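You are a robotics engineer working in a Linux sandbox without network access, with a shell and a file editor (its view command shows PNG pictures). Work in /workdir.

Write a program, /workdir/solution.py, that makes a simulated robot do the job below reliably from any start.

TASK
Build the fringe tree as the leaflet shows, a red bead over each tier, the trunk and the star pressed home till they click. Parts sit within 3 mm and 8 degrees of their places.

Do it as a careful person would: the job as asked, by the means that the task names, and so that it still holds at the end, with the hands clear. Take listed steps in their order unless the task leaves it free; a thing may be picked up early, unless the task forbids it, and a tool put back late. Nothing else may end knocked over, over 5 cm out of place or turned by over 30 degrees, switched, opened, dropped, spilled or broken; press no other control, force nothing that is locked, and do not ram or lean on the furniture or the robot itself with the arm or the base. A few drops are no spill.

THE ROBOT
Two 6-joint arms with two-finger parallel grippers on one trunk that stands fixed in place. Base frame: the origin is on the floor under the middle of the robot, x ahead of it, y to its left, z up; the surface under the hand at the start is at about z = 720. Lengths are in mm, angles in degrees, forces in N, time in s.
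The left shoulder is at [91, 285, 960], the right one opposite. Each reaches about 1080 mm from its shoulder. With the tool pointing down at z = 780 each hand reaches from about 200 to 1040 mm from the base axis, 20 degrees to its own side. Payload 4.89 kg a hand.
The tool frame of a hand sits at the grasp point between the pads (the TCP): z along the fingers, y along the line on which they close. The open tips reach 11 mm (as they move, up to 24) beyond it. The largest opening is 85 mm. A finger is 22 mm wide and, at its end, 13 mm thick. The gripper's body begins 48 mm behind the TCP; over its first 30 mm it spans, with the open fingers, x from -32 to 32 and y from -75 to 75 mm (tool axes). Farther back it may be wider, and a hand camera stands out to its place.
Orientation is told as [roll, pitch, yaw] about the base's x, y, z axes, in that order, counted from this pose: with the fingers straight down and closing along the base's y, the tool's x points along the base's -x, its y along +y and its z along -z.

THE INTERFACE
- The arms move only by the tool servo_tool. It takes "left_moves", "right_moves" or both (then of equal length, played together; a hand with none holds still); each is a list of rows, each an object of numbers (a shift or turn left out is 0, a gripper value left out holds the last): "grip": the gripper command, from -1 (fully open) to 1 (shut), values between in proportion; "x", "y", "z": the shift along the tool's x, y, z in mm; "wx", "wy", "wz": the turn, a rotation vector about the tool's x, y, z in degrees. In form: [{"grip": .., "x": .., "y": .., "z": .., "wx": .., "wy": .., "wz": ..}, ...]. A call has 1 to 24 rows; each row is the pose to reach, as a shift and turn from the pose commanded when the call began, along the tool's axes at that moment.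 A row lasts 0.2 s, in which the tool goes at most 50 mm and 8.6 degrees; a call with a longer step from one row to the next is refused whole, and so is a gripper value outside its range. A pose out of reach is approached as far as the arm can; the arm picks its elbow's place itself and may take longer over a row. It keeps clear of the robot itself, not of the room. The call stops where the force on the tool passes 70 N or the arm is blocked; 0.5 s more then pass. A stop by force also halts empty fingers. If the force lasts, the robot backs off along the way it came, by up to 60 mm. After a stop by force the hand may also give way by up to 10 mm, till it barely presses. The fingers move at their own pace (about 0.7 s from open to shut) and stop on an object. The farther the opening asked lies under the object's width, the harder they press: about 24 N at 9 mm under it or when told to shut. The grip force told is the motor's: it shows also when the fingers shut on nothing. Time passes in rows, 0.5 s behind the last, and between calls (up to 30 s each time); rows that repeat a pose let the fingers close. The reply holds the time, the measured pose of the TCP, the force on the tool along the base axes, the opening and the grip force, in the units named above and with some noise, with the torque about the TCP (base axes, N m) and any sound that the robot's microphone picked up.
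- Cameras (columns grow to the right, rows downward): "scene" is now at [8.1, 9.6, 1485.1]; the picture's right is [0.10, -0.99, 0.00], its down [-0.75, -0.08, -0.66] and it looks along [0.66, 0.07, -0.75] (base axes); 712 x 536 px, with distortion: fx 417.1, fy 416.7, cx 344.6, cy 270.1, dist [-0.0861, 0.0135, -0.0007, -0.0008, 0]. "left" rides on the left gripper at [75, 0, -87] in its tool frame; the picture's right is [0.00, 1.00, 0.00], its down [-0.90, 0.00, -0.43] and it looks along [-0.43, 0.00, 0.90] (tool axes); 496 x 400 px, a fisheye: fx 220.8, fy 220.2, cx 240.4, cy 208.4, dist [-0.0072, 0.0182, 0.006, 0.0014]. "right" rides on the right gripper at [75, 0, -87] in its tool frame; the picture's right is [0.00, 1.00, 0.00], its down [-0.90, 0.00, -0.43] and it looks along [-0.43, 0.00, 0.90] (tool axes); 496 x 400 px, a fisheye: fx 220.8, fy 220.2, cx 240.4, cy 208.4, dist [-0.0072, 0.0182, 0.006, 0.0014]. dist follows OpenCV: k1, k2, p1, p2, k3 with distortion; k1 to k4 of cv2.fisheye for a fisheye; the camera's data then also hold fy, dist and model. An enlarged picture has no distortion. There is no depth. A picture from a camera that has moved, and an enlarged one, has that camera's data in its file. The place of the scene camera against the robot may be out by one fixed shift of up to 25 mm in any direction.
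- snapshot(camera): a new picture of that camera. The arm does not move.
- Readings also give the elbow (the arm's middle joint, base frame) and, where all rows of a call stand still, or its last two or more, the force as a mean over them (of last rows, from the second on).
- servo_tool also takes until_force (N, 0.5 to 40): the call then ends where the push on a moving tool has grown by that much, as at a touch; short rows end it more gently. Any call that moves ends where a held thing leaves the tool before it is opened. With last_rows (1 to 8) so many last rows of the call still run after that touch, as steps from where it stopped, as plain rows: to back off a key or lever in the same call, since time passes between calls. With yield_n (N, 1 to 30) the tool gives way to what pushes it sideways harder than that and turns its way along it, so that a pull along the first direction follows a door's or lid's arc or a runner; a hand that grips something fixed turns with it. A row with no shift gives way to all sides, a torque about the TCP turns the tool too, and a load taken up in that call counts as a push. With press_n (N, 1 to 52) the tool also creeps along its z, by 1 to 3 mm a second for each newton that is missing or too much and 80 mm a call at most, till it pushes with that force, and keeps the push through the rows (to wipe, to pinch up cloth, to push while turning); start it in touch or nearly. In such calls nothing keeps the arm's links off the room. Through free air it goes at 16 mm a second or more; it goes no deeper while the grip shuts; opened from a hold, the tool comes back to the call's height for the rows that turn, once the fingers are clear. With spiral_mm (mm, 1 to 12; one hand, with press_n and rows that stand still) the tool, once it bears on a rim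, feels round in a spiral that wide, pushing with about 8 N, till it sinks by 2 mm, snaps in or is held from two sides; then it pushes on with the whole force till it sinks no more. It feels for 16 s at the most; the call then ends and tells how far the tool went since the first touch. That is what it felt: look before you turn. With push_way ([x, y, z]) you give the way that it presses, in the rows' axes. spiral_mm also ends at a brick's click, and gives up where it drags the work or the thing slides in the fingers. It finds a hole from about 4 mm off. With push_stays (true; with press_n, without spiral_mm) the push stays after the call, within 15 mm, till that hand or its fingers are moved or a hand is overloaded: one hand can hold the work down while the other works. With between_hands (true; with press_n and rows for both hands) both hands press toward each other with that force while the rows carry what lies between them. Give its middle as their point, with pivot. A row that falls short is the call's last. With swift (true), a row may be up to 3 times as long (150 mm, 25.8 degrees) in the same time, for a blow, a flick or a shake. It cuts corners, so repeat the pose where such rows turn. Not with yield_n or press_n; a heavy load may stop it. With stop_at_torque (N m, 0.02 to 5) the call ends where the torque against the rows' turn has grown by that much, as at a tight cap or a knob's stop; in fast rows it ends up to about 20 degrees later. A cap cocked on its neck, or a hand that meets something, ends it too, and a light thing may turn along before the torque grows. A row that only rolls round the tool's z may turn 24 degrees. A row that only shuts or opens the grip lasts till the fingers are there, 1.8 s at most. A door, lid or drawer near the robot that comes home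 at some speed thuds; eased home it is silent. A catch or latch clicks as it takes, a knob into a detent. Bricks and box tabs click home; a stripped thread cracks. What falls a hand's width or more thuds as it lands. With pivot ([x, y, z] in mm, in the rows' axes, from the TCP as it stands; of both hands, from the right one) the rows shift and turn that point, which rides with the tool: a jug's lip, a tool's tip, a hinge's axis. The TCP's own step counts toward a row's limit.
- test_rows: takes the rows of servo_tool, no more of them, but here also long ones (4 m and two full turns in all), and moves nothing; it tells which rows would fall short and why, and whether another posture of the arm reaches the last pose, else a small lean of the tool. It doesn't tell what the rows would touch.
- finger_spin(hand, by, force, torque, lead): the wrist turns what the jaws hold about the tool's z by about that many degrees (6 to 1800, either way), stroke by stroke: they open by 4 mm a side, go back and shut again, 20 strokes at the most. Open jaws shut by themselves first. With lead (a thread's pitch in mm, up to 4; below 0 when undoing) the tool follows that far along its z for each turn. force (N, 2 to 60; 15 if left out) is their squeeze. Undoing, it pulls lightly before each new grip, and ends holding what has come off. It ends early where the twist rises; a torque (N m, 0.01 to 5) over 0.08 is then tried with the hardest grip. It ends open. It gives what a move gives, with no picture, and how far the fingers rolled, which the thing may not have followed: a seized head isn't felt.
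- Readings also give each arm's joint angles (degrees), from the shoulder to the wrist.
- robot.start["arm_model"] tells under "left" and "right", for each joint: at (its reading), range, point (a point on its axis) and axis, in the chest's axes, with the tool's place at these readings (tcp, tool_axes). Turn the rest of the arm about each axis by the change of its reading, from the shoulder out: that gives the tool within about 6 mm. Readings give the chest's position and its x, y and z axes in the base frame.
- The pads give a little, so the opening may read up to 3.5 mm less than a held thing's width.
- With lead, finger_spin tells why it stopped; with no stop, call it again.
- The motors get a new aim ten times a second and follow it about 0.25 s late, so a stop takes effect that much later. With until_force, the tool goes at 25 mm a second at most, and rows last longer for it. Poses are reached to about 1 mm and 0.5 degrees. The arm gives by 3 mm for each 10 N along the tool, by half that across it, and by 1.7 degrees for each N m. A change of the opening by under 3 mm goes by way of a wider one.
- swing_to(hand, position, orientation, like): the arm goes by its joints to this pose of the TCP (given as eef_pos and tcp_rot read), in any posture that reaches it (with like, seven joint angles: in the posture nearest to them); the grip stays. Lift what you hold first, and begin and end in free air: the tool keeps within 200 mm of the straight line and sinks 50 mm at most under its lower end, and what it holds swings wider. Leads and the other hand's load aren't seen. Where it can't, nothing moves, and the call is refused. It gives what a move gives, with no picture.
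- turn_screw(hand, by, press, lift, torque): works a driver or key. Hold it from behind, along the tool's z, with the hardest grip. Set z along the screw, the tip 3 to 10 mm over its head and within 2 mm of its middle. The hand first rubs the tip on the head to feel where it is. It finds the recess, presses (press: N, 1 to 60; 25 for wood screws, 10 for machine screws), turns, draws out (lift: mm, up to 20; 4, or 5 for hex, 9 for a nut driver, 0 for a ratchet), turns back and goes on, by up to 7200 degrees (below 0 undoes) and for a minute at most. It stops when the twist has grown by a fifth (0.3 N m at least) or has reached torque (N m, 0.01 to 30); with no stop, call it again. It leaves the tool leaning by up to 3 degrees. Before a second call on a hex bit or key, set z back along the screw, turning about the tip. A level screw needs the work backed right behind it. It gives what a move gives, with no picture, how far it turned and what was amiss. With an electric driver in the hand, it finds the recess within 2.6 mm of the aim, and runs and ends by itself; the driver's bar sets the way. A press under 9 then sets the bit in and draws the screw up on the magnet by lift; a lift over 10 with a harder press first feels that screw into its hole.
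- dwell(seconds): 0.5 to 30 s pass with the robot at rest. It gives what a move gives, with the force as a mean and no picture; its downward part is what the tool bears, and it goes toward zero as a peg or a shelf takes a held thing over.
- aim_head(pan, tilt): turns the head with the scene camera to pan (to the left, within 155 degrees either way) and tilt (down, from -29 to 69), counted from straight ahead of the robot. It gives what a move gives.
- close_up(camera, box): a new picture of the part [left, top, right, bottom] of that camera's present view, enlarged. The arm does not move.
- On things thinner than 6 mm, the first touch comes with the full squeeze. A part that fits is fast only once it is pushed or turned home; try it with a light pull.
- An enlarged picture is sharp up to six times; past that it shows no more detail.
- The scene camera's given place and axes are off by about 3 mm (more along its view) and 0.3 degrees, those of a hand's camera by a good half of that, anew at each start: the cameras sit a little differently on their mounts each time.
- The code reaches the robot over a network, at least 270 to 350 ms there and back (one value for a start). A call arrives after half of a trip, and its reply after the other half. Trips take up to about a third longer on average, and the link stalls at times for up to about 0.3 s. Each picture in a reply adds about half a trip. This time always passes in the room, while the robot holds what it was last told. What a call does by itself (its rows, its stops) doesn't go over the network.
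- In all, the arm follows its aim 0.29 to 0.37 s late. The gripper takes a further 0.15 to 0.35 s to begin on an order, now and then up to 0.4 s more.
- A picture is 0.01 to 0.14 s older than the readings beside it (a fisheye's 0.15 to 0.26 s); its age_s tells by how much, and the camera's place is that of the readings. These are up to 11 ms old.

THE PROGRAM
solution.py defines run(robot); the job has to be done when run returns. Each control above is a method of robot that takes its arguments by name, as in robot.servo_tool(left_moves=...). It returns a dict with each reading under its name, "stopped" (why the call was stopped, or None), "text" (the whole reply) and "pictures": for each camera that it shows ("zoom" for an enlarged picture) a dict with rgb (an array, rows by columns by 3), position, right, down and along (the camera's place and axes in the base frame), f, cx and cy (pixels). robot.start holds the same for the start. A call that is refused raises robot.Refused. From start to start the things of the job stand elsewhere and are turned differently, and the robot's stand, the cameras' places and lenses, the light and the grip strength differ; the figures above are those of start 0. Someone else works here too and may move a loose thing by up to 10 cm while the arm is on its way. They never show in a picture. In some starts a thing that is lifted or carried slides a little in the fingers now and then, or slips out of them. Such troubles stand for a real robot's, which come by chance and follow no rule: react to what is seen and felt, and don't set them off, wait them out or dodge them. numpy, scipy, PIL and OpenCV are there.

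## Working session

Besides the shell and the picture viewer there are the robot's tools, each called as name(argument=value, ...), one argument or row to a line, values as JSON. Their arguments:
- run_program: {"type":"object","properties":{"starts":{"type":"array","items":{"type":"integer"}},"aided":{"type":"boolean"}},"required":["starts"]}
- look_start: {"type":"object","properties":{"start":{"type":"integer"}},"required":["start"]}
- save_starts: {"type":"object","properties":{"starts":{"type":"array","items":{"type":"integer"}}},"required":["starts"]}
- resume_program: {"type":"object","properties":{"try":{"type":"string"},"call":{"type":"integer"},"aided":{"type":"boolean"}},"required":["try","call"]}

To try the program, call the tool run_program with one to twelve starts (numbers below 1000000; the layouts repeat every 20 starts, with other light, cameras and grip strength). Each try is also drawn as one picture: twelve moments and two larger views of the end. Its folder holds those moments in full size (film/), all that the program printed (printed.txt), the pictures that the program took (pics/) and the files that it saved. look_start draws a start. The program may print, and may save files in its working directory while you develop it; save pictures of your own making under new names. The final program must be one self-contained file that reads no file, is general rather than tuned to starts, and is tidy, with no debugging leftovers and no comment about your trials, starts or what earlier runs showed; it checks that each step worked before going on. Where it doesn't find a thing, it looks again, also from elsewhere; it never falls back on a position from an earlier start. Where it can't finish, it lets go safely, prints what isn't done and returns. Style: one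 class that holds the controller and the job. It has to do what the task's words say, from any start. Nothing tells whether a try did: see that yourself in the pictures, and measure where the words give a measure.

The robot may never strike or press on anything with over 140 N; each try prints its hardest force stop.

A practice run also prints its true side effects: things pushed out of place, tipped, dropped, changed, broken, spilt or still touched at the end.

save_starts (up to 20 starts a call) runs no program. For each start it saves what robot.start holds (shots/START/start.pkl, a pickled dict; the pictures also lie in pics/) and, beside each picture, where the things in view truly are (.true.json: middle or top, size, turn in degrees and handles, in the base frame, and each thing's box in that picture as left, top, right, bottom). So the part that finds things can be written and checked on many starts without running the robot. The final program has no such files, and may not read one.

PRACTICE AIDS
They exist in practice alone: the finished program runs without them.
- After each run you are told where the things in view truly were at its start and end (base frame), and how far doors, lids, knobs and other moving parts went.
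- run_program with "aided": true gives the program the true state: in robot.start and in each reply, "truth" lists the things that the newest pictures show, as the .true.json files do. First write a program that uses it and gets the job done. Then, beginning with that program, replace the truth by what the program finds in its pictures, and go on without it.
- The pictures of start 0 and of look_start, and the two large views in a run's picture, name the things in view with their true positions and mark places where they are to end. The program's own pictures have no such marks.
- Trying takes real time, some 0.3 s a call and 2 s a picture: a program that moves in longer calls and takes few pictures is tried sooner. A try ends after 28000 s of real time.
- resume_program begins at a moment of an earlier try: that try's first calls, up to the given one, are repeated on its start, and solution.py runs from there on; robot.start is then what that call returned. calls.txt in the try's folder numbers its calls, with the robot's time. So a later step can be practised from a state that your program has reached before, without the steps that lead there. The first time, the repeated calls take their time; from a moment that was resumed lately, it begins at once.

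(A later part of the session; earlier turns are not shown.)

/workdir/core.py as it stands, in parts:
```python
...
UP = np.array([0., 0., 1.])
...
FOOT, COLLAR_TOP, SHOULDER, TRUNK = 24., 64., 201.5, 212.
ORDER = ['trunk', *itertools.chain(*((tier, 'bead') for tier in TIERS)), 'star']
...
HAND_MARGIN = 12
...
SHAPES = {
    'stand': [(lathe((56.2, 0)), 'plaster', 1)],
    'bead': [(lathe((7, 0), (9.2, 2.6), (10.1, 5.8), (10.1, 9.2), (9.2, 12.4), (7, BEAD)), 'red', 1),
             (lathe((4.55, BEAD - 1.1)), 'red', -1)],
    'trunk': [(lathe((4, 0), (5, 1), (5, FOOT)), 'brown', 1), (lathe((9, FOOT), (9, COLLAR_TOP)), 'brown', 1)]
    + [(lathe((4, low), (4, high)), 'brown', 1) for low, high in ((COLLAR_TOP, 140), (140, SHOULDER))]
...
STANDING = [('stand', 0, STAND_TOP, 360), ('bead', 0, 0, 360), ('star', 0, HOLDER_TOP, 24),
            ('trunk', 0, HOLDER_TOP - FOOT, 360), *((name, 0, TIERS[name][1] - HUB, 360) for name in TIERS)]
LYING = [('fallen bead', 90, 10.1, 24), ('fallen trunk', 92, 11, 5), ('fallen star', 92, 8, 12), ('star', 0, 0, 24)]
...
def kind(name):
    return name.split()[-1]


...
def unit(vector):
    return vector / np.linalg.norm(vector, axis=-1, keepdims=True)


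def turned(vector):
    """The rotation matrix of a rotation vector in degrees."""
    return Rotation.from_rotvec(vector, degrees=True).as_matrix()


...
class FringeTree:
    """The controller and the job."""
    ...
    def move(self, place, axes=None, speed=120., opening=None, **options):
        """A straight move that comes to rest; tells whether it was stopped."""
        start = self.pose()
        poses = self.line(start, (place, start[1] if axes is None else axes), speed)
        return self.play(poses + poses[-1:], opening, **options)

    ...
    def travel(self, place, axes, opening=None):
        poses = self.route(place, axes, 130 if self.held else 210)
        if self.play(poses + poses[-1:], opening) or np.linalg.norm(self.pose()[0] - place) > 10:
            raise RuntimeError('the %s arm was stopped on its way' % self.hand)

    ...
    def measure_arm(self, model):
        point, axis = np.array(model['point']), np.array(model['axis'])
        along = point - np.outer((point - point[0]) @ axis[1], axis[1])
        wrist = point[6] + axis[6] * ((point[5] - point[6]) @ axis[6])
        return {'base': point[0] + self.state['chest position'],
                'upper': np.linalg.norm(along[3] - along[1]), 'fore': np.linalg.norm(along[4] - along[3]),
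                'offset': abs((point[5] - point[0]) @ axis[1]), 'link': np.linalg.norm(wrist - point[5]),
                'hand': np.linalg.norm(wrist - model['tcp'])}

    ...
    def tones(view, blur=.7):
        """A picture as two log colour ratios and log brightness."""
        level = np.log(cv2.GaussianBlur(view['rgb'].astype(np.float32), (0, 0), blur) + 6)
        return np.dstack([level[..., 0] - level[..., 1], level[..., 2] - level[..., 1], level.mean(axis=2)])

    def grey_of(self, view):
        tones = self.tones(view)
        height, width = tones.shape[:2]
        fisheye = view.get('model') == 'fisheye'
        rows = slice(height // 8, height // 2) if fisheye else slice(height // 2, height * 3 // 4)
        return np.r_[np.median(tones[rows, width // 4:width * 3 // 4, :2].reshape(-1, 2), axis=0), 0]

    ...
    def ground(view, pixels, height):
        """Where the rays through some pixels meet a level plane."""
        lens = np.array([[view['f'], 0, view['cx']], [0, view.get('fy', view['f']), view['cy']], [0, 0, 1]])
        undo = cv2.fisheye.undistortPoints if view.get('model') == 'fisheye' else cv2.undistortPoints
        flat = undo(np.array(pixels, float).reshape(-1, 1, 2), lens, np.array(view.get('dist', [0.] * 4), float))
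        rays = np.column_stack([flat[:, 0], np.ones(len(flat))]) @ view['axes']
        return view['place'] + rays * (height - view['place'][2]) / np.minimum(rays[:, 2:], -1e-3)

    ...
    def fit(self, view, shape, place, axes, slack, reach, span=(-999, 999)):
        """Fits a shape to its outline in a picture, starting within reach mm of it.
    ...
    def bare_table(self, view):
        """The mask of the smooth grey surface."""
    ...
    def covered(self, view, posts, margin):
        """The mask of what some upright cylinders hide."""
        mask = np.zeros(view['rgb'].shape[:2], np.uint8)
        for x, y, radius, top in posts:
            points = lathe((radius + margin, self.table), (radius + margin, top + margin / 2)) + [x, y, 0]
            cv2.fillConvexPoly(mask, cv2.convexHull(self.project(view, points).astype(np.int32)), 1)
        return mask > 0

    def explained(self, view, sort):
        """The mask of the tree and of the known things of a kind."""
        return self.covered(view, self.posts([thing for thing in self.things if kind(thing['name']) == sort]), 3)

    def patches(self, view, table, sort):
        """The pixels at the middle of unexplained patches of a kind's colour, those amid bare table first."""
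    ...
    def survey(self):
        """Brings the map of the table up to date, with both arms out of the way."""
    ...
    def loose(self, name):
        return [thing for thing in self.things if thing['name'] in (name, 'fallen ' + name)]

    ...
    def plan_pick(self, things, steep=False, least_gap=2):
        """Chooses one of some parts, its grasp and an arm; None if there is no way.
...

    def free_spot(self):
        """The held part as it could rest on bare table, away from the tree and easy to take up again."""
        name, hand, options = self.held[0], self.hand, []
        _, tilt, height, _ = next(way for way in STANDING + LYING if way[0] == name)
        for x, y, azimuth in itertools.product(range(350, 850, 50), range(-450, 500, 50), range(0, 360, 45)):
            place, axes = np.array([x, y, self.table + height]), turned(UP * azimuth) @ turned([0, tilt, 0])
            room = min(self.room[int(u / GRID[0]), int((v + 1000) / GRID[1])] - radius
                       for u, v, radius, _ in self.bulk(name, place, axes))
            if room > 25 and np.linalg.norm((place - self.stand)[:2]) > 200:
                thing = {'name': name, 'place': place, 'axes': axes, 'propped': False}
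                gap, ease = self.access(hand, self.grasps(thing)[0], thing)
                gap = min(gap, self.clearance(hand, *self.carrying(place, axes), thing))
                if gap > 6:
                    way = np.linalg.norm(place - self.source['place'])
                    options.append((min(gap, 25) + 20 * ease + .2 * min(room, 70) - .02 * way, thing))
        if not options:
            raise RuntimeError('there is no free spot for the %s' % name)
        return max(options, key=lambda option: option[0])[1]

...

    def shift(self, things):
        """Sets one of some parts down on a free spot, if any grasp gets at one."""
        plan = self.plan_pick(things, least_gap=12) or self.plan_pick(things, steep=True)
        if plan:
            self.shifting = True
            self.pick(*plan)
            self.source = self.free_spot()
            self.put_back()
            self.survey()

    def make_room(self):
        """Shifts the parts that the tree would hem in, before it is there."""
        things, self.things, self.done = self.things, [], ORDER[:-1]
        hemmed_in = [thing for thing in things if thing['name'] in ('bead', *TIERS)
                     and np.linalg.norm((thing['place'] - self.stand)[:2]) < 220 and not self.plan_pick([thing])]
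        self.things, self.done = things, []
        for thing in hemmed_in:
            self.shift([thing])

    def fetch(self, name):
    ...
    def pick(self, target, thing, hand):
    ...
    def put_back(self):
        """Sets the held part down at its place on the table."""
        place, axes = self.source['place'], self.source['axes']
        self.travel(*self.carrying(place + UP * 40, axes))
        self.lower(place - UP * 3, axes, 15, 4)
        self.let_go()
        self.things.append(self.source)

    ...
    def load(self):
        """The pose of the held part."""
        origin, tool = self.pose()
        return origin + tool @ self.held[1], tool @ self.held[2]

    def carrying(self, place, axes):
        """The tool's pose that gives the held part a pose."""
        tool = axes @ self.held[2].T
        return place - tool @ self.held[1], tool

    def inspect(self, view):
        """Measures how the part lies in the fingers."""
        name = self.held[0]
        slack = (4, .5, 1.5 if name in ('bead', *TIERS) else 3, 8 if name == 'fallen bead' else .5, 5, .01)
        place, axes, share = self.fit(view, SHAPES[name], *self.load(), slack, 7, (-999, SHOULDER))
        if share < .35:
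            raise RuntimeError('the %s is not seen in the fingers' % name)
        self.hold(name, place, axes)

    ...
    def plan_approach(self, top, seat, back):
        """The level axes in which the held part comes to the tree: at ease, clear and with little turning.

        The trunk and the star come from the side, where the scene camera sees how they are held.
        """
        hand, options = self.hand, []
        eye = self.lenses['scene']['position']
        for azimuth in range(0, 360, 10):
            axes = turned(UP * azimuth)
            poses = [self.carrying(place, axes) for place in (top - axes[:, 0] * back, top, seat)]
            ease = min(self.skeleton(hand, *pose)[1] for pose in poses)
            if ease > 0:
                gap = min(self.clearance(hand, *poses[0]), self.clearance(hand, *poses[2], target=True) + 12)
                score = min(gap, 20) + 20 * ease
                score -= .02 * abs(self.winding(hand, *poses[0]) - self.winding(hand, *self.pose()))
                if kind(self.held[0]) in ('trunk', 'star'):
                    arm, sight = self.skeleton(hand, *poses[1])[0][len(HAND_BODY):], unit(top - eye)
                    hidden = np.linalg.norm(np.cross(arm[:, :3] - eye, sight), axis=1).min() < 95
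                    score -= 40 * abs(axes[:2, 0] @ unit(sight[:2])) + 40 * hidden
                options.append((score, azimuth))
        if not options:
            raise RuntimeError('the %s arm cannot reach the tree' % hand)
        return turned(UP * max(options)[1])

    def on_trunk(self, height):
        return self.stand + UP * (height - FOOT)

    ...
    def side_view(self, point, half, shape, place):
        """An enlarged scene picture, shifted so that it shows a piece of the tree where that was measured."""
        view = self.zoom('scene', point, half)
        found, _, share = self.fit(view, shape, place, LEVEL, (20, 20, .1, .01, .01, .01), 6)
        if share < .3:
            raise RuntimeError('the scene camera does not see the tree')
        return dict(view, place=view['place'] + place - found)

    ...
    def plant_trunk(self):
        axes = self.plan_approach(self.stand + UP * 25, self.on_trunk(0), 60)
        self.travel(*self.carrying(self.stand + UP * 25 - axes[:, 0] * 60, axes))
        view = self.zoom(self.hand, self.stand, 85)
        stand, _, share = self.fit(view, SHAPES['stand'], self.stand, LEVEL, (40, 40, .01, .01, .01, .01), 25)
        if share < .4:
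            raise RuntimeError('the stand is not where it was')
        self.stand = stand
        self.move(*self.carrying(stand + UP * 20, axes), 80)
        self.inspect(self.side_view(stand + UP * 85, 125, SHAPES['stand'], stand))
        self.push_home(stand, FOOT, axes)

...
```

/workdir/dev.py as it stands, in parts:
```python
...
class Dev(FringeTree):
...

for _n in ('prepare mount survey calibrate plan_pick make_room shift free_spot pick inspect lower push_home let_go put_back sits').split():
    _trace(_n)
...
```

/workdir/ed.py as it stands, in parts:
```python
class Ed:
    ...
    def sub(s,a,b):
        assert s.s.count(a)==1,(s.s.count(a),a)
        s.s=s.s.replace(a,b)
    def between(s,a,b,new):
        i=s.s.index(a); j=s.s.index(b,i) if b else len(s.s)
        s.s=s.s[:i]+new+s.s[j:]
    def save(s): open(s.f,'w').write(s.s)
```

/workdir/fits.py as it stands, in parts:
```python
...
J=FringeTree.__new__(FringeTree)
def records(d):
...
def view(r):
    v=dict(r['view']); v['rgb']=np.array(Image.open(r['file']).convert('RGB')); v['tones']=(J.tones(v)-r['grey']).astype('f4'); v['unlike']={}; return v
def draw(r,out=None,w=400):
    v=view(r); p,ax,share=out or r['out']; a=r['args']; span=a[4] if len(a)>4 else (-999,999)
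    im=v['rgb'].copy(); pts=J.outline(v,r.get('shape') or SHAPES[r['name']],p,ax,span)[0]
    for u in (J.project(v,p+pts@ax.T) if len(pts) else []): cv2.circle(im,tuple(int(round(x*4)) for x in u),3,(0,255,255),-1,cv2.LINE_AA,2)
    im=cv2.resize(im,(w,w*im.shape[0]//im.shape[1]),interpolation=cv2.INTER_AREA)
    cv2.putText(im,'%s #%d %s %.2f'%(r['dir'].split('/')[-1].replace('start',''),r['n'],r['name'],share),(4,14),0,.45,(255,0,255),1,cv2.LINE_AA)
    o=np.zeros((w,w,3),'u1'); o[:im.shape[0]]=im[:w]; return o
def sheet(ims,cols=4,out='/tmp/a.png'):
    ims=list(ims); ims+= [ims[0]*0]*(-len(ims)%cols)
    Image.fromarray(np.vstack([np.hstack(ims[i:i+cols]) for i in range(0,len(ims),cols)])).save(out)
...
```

View /tmp/a.png

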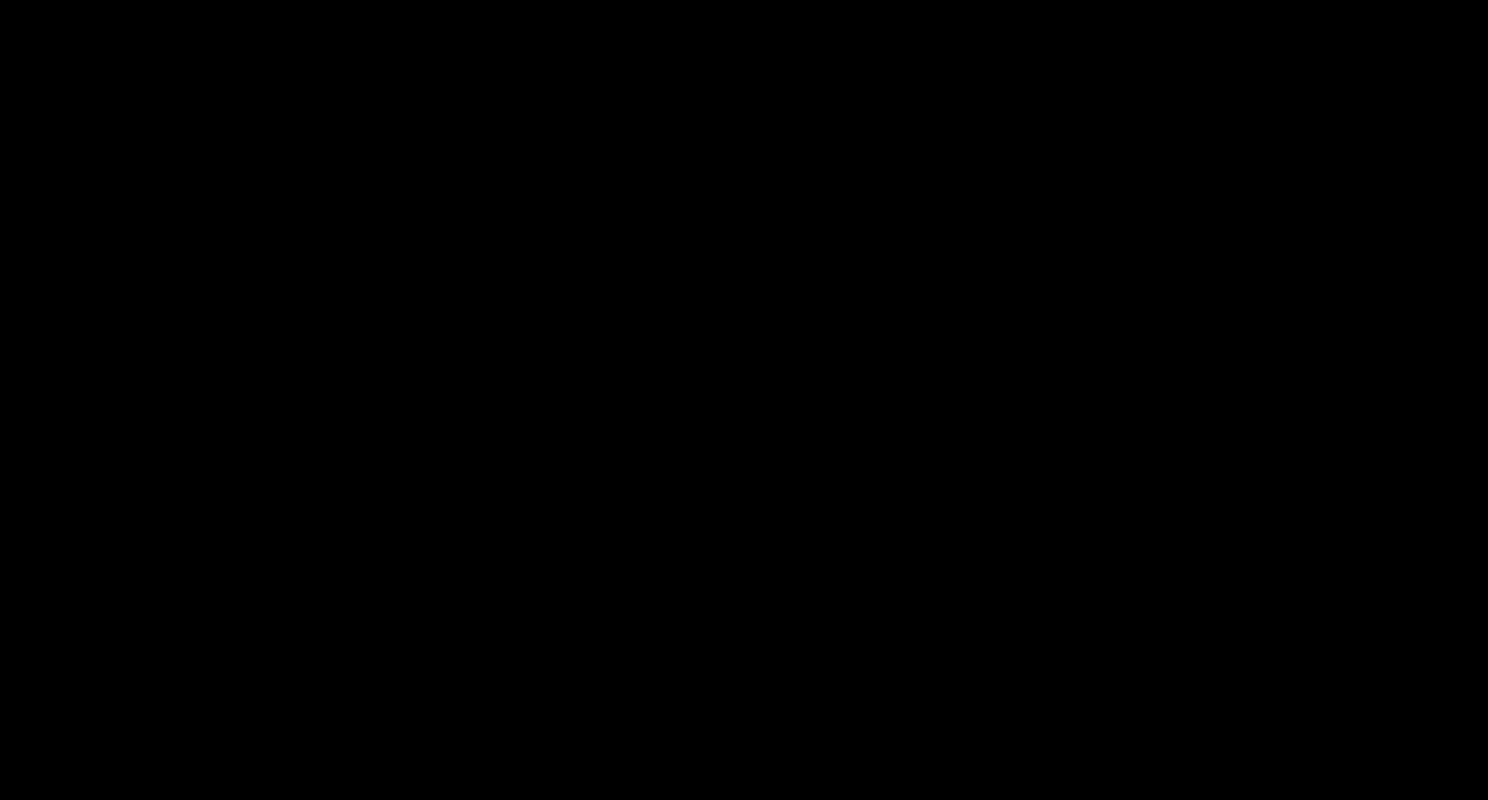

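```bash
cd /workdir && ls runs/021_start54/pics | grep -v zoom | grep png | tr '\n' ' '; python - <<'EOF'
from fits import *
ims=[]
for d,n in (('runs/021_start63',100),('runs/019_start17',94),('runs/019_start0',115),('runs/019_start1',81),('runs/019_start6',94)):
    r=[r for r in records(d) if r['n']==n][0]
    v=view(r); p0,a0=r['args'][:2]; best=None
    for dz in (0,-10,-20,-30,10):
        p,ax,s=J.fit(v,SHAPES[r['name']],p0+a0[:,2]*dz,a0,(4,.5,3,.5,5,.01),7,(-999,SHOULDER))
        print(d,dz,np.round(p+ax[:,2]*106-r['truth']['centre'],1),round(s,2))
    ims.append(draw(r))
sheet(ims[:4])
EOF
```

```text
000_left.png 000_right.png 000_scene.png 005_scene.png 050_scene.png 091_scene.png 121_scene.png 149_scene.png 177_scene.png 189_scene.png 212_scene.png 235_scene.png 261_scene.png 285_scene.png 310_scene.png 334_scene.png 336_left.png 338_left.png 341_right.png 343_right.png 347_scene.png 349_left.png 351_left.png 354_right.png 356_right.png 360_scene.png 362_left.png 364_left.png 367_right.png 369_right.png 373_scene.png 375_left.png 377_left.png 380_right.png 382_right.png 386_scene.png 388_left.png 390_left.png 393_right.png 395_right.png 399_scene.png 401_left.png 403_left.png 406_right.png 408_right.png 412_scene.png 414_left.png 416_left.png 419_right.png 421_right.png runs/021_start63 0 [-0.4  0.1 15.9] 0.7
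runs/021_start63 -10 [-0.4 -0.1  5.4] 0.8
runs/021_start63 -20 [ 0.  -0.2  2. ] 0.97
runs/021_start63 -30 [ 0.4 -0.5 -5.4] 0.73
runs/021_start63 10 [-0.4  0.5 28.2] 0.6
runs/019_start17 0 [ 0.2 -0.  19.5] 0.66
runs/019_start17 -10 [ 0.2 -0.8  8.7] 0.79
runs/019_start17 -20 [ 0.8 -1.2  1.3] 0.95
runs/019_start17 -30 [ 0.9 -1.7 -6.6] 0.74
runs/019_start17 10 [ 0.   0.7 30.1] 0.58
runs/019_start0 0 [ 0.9 -1.4 15.2] 0.71
runs/019_start0 -10 [ 0.6 -1.6  2.5] 0.94
runs/019_start0 -20 [ 1.3 -1.4  1.5] 0.94
runs/019_start0 -30 [ 2.  -1.2  0.5] 0.93
runs/019_start0 10 [ 0.9 -1.3 26.9] 0.62
runs/019_start1 0 [-1.5 -2.4 12.4] 0.74
runs/019_start1 -10 [-1.  -2.4  1.2] 0.93
runs/019_start1 -20 [-0.3 -2.5 -0.1] 0.97
runs/019_start1 -30 [ 0.3 -2.6 -1. ] 0.97
runs/019_start1 10 [-1.2 -2.4 24. ] 0.66
runs/019_start6 0 [ 0.4 -0.5  1.9] 0.97
runs/019_start6 -10 [ 0.9 -1.2 -9.6] 0.79
runs/019_start6 -20 [  0.4  -2.1 -21.9] 0.71
runs/019_start6 -30 [  0.6  -2.7 -30.8] 0.62
runs/019_start6 10 [-0.1 -0.5  3. ] 0.97
```

View /tmp/a.png

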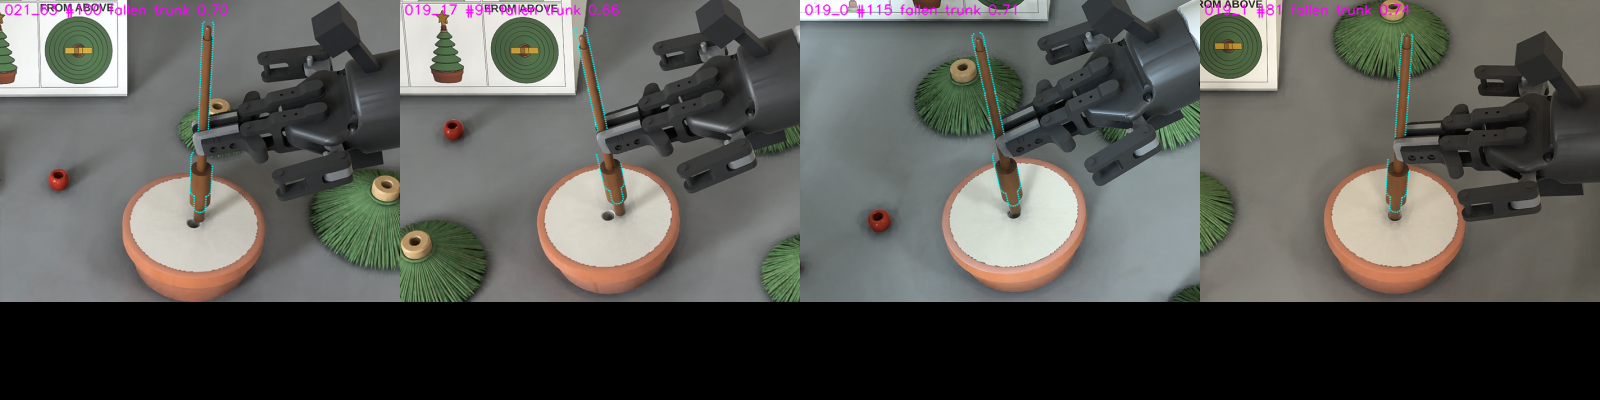

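```bash
cd /workdir && python - <<'EOF'
from PIL import Image
d='runs/021_start54/pics/'
ims=[Image.open(d+f+'.png').convert('RGB').resize((496,400)) for f in ('336_left','338_left','341_right')]
o=Image.new('RGB',(496*3,400))
for i,m in enumerate(ims): o.paste(m,(i*496,0))
o.save('/tmp/a.png')
EOF
python - <<'EOF'
import json,glob
f=sorted(glob.glob('/workdir/shots/0/pics/*scene*.true.json'))[0]
t=json.load(open(f)); t=t['things'] if isinstance(t,dict) else t
for x in t:
    if 'star' in x['name'] or 'stand' in x['name']: print(x)
EOF
```

```text
{'name': 'tree stand', 'centre': [543.0, 151.0, 743.0], 'size': [125.0, 125.0, 46.0], 'yaw': 165.0, 'tilt': 0, 'foot_top_z': [720.0, 766.0], 'box': [277, 283, 336, 337]}
{'name': 'wooden star', 'centre': [754.0, -221.0, 779.0], 'size': [53.0, 16.0, 59.0], 'yaw': -64.0, 'tilt': 0, 'foot_top_z': [750.0, 809.0], 'box': [464, 234, 484, 255]}
```

View /tmp/a.png

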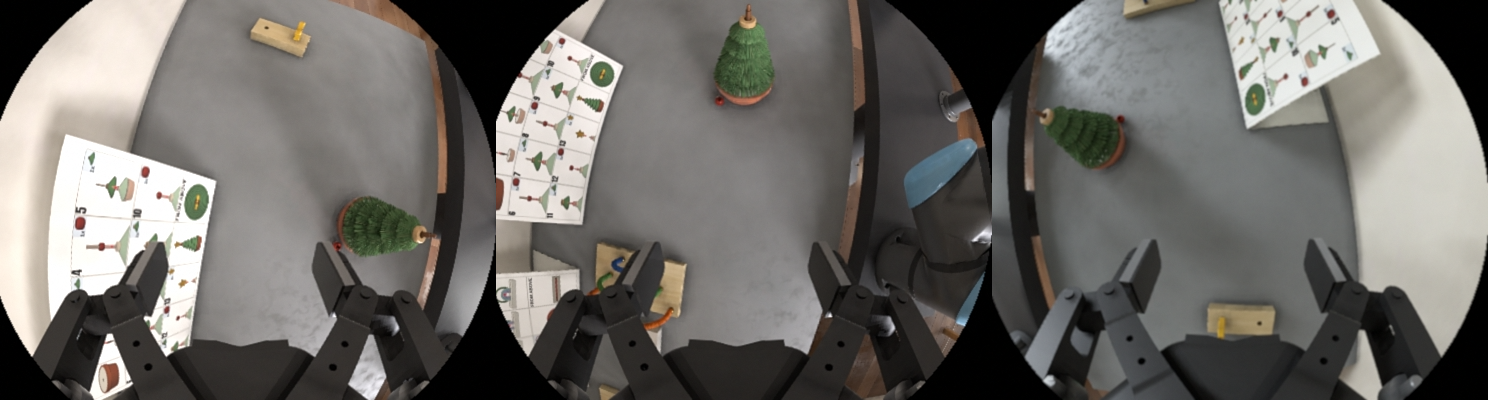

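```bash
cd /workdir && cat > e2.py <<'EOF'
from ed import Ed
e = Ed()
# a bead beside the pot
e.sub('''        """The mask of the tree and of the known things of a kind."""
        return self.covered(view, self.posts([thing for thing in self.things if kind(thing['name']) == sort]), 3)
''', '''        """The mask of the tree and of the known things of a kind; a hand camera tells a bead from the pot."""
        posts = self.posts([thing for thing in self.things if kind(thing['name']) == sort])
        if sort == 'bead' and view['camera'] != 'scene':
            posts = [post for post in posts if post[2] < 20]
        return self.covered(view, posts, 3)
''')
# trunk gripped higher or lower than it seemed
e.sub('''        place, axes, share = self.fit(view, SHAPES[name], *self.load(), slack, 7, (-999, SHOULDER))
        if share < .35:
''', '''        place, axes = self.load()
        fits = [self.fit(view, SHAPES[name], place + axes[:, 2] * slide, axes, slack, 7, (-999, SHOULDER))
                for slide in ((0, -10, -20, 10) if name == 'fallen trunk' else (0,))]
        place, axes, share = max(fits, key=lambda fit: fit[2])
        if share < .35:
''')
e.sub('''        axes = self.plan_approach(self.stand + UP * 25, self.on_trunk(0), 60)
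        self.travel(*self.carrying(self.stand + UP * 25 - axes[:, 0] * 60, axes))
''', '''        axes = self.plan_approach(self.stand + UP * 35, self.on_trunk(0), 60)
        self.travel(*self.carrying(self.stand + UP * 35 - axes[:, 0] * 60, axes))
''')
e.sub('''        self.move(*self.carrying(stand + UP * 20, axes), 80)
        self.inspect(self.side_view(stand + UP * 85, 125, SHAPES['stand'], stand))
''', '''        self.move(*self.carrying(stand + UP * 28, axes), 80)
        self.inspect(self.side_view(stand + UP * 88, 130, SHAPES['stand'], stand))
''')
# the star faces the robot
e.sub('''        The trunk and the star come from the side, where the scene camera sees how they are held.
''', '''        The trunk and the star come from the side, where the scene camera sees how they are held
        and the star faces the front.
''')
e.sub('''                    score -= 40 * abs(axes[:2, 0] @ unit(sight[:2])) + 40 * hidden
''', '''                    score -= 40 * abs(axes[:2, 0] @ unit(sight[:2])) + 40 * hidden
                    score -= 100 * abs(axes[0, 0]) * (self.held[0] == 'star')
''')
# stand a fallen star up
e.sub('''    def free_spot(self):
        """The held part as it could rest on bare table, away from the tree and easy to take up again."""
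        name, hand, options = self.held[0], self.hand, []
        _, tilt, height, _ = next(way for way in STANDING + LYING if way[0] == name)
''', '''    def free_spot(self, tilt, height):
        """The held part as it could rest on bare table, away from the tree and easy to take up again."""
        name, hand, options = self.held[0], self.hand, []
''')
e.between('''    def shift(self, things):''', '''    def make_room(self):''', '''    def shift(self, things):
        """Sets one of some parts down on a free spot, if any grasp gets at one.

        A fallen star is stood on its socket where the grasp allows, so that it can be taken by its faces.
        """
        plan = self.attempts < 3 and self.plan_pick(things, least_gap=2 + 10 * (things[0]['name'] != 'fallen star'))
        upright = plan and plan[0]['name'] == 'fallen star'
        plan = plan or self.plan_pick(things, steep=True)
        if plan:
            self.shifting = True
            self.pick(*plan)
            way = next(way for way in STANDING + LYING if way[0] == self.held[0])
            self.source = self.free_spot(*((0, 0) if upright else way[1:3]))
            self.put_back()
            if upright:
                self.source.update(name='star', axes=self.source['axes'] @ turned(UP * 90))
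            self.survey()

''')
e.save()
EOF
cp core.py core_v5.py; python e2.py; grep -n "def shift" -A60 core.py | head -70; cat ed.py
```

```text
1016:    def shift(self, things):
1017-        """Sets one of some parts down on a free spot, if any grasp gets at one.
1018-
1019-        A fallen star is stood on its socket where the grasp allows, so that it can be taken by its faces.
1020-        """
1021-        plan = self.attempts < 3 and self.plan_pick(things, least_gap=2 + 10 * (things[0]['name'] != 'fallen star'))
1022-        upright = plan and plan[0]['name'] == 'fallen star'
1023-        plan = plan or self.plan_pick(things, steep=True)
1024-        if plan:
1025-            self.shifting = True
1026-            self.pick(*plan)
1027-            way = next(way for way in STANDING + LYING if way[0] == self.held[0])
1028-            self.source = self.free_spot(*((0, 0) if upright else way[1:3]))
1029-            self.put_back()
1030-            if upright:
1031-                self.source.update(name='star', axes=self.source['axes'] @ turned(UP * 90))
1032-            self.survey()
1033-
1034-    def make_room(self):
1035-        """Shifts the parts that the tree would hem in, before it is there."""
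1036-        things, self.things, self.done = self.things, [], ORDER[:-1]
1037-        hemmed_in = [thing for thing in things if thing['name'] in ('bead', *TIERS)
1038-                     and np.linalg.norm((thing['place'] - self.stand)[:2]) < 220 and not self.plan_pick([thing])]
1039-        self.things, self.done = things, []
1040-        for thing in hemmed_in:
1041-            self.shift([thing])
1042-
1043-    def fetch(self, name):
1044-        """Takes up a part; if it lies where the hand cannot lean to it, shifts it first."""
1045-        self.search(name)
1046-        plan = self.plan_pick(self.loose(name))
1047-        if not plan:
1048-            self.shift(self.loose(name))
1049-            plan = self.plan_pick(self.loose(name), least_gap=-HAND_MARGIN)
1050-        if not plan:
1051-            raise RuntimeError('no arm can get at the %s' % name)
1052-        self.shifting = False
1053-        self.pick(*plan)
1054-
1055-    def pick(self, target, thing, hand):
1056-        name, width = thing['name'], GRASPS[thing['name']][0]
1057-        self.grasps_tried.append(self.grasp_pose(thing))
1058-        self.use(hand)
1059-        self.travel(*self.hover_pose(thing), opening=width + 18)
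1060-        self.things = [other for other in self.things if other is not target]
1061-        place, tool = self.locate(thing, first=True)
1062-        short = UP * 15 - thing['axes'][:, 0] * 35 if name == 'trunk' else UP * (45 if name == 'star' else 22)
1063-        self.move(place + short, tool)
1064-        place, tool = self.locate(thing, first=False)
1065-        if self.move(place, tool, 20, until_force=5) and np.linalg.norm(self.pose()[0] - place) > 3:
1066-            raise RuntimeError('the fingers met something on their way to the %s' % name)
1067-        self.settle(place, tool, 1)
1068-        self.set_opening(SHUT)
1069-        if not least_width(name) < self.opening() < width + 2.5:
1070-            raise RuntimeError('the fingers missed the %s' % name)
1071-        origin, tool = self.pose()
1072-        self.source = thing
1073-        self.hold(name, thing['place'] + tool[:, 1] * ((origin - thing['place']) @ tool[:, 1]), thing['axes'])
1074-        self.draw_out()
1075-
1076-    def draw_out(self):
class Ed:
    def __init__(s,f='core.py'): s.f=f; s.s=open(f).read()
    def sub(s,a,b):
        assert s.s.count(a)==1,(s.s.count(a),a)
        s.s=s.s.replace(a,b)
    def between(s,a,b,new):
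        i=s.s.index(a); j=s.s.index(b,i) if b else len(s.s)
        s.s=s.s[:i]+new+s.s[j:]
    def save(s): open(s.f,'w').write(s.s)
```

```bash
cd /workdir && cat > e2.py <<'EOF'
from ed import Ed
e = Ed()
e.between('''    def shift(self, things):''', '''    def make_room(self):''', '''    def set_aside(self, plan, tilt, height):
        """Takes up a part and sets it down on a free spot, with a tilt and at a height over the table."""
        self.shifting = True
        self.pick(*plan)
        self.source = self.free_spot(tilt, height)
        self.put_back()

    def shift(self, things):
        """Gives one of some parts more room, if any grasp gets at one."""
        plan = self.plan_pick(things, least_gap=12) or self.plan_pick(things, steep=True)
        if plan:
            self.set_aside(plan, *next(way[1:3] for way in STANDING + LYING if way[0] == plan[0]['name']))
            self.survey()

    def stand_up(self, plan):
        """Stands the fallen star on its socket, so that it can be taken by its faces."""
        self.set_aside(plan, 0, 0)
        self.source.update(name='star', axes=self.source['axes'] @ turned(UP * 90))
        self.survey()

''')
e.sub('''        if not plan:
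            raise RuntimeError('no arm can get at the %s' % name)
''', '''        if plan and plan[0]['name'] == 'fallen star' and self.attempts < 4:
            self.stand_up(plan)
            plan = self.plan_pick(self.loose(name), least_gap=-HAND_MARGIN)
        if not plan:
            raise RuntimeError('no arm can get at the %s' % name)
''')
e.save()
EOF
python e2.py; sed -i "s/make_room shift free_spot/make_room shift stand_up free_spot/" dev.py
cat > t_h.py <<'EOF'
import json,numpy as np
from PIL import Image
from core import *
J=FringeTree.__new__(FringeTree)
J.table=720.;J.stand=np.array([458.5,91.2,766.4]);J.done=ORDER[:-2];J.things=[]
d='runs/021_start54/pics/'
for f in ('336_left','338_left','341_right','343_right'):
    m=json.load(open(d+f+'.json')); m=m.get('camera',m) if isinstance(m.get('camera'),dict) else m
    v=dict(m,rgb=np.array(Image.open(d+f+'.png').convert('RGB')))
    if f=='336_left': print(list(m))
    v['place']=np.array(v['position']);v['axes']=np.array([v['right'],v['down'],v['along']]);v['camera']=f[4:]
    v0=dict(v,rgb=np.array(Image.open(d+'000_'+f[4:]+'.png').convert('RGB')))
    v['tones']=(J.tones(v)-J.grey_of(v0)).astype('f4')
    t=J.bare_table(v)
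    print(f,[np.round(J.ground(v,[p],727)[0]) for p in J.patches(v,t,'bead')])
EOF
python t_h.py
```

```text
['position', 'right', 'down', 'along', 'f', 'cx', 'cy', 'fy', 'dist', 'model', 'age_s']
336_left [array([502., 146., 727.])]
338_left [array([503., 148., 727.])]
341_right [array([502., 145., 727.])]
343_right []
```

```bash
cd /workdir && cat core.py dev.py > solution.py; cat >> solution.py <<'EOF'
DROPS = {'trunk': .4, 'star': 1}
ORDER.insert(1, ORDER.pop())
Dev.make_room = lambda self: None
_mount = Dev.mount
def _m(self, name):
    if len(self.done) == 2:
        self.attempts = 99
        return
    _mount(self, name)
Dev.mount = _m
Dev.find_tree = lambda self: None
EOF
python -c "import solution"; rm -f log.txt
```

```text
(no output)
```

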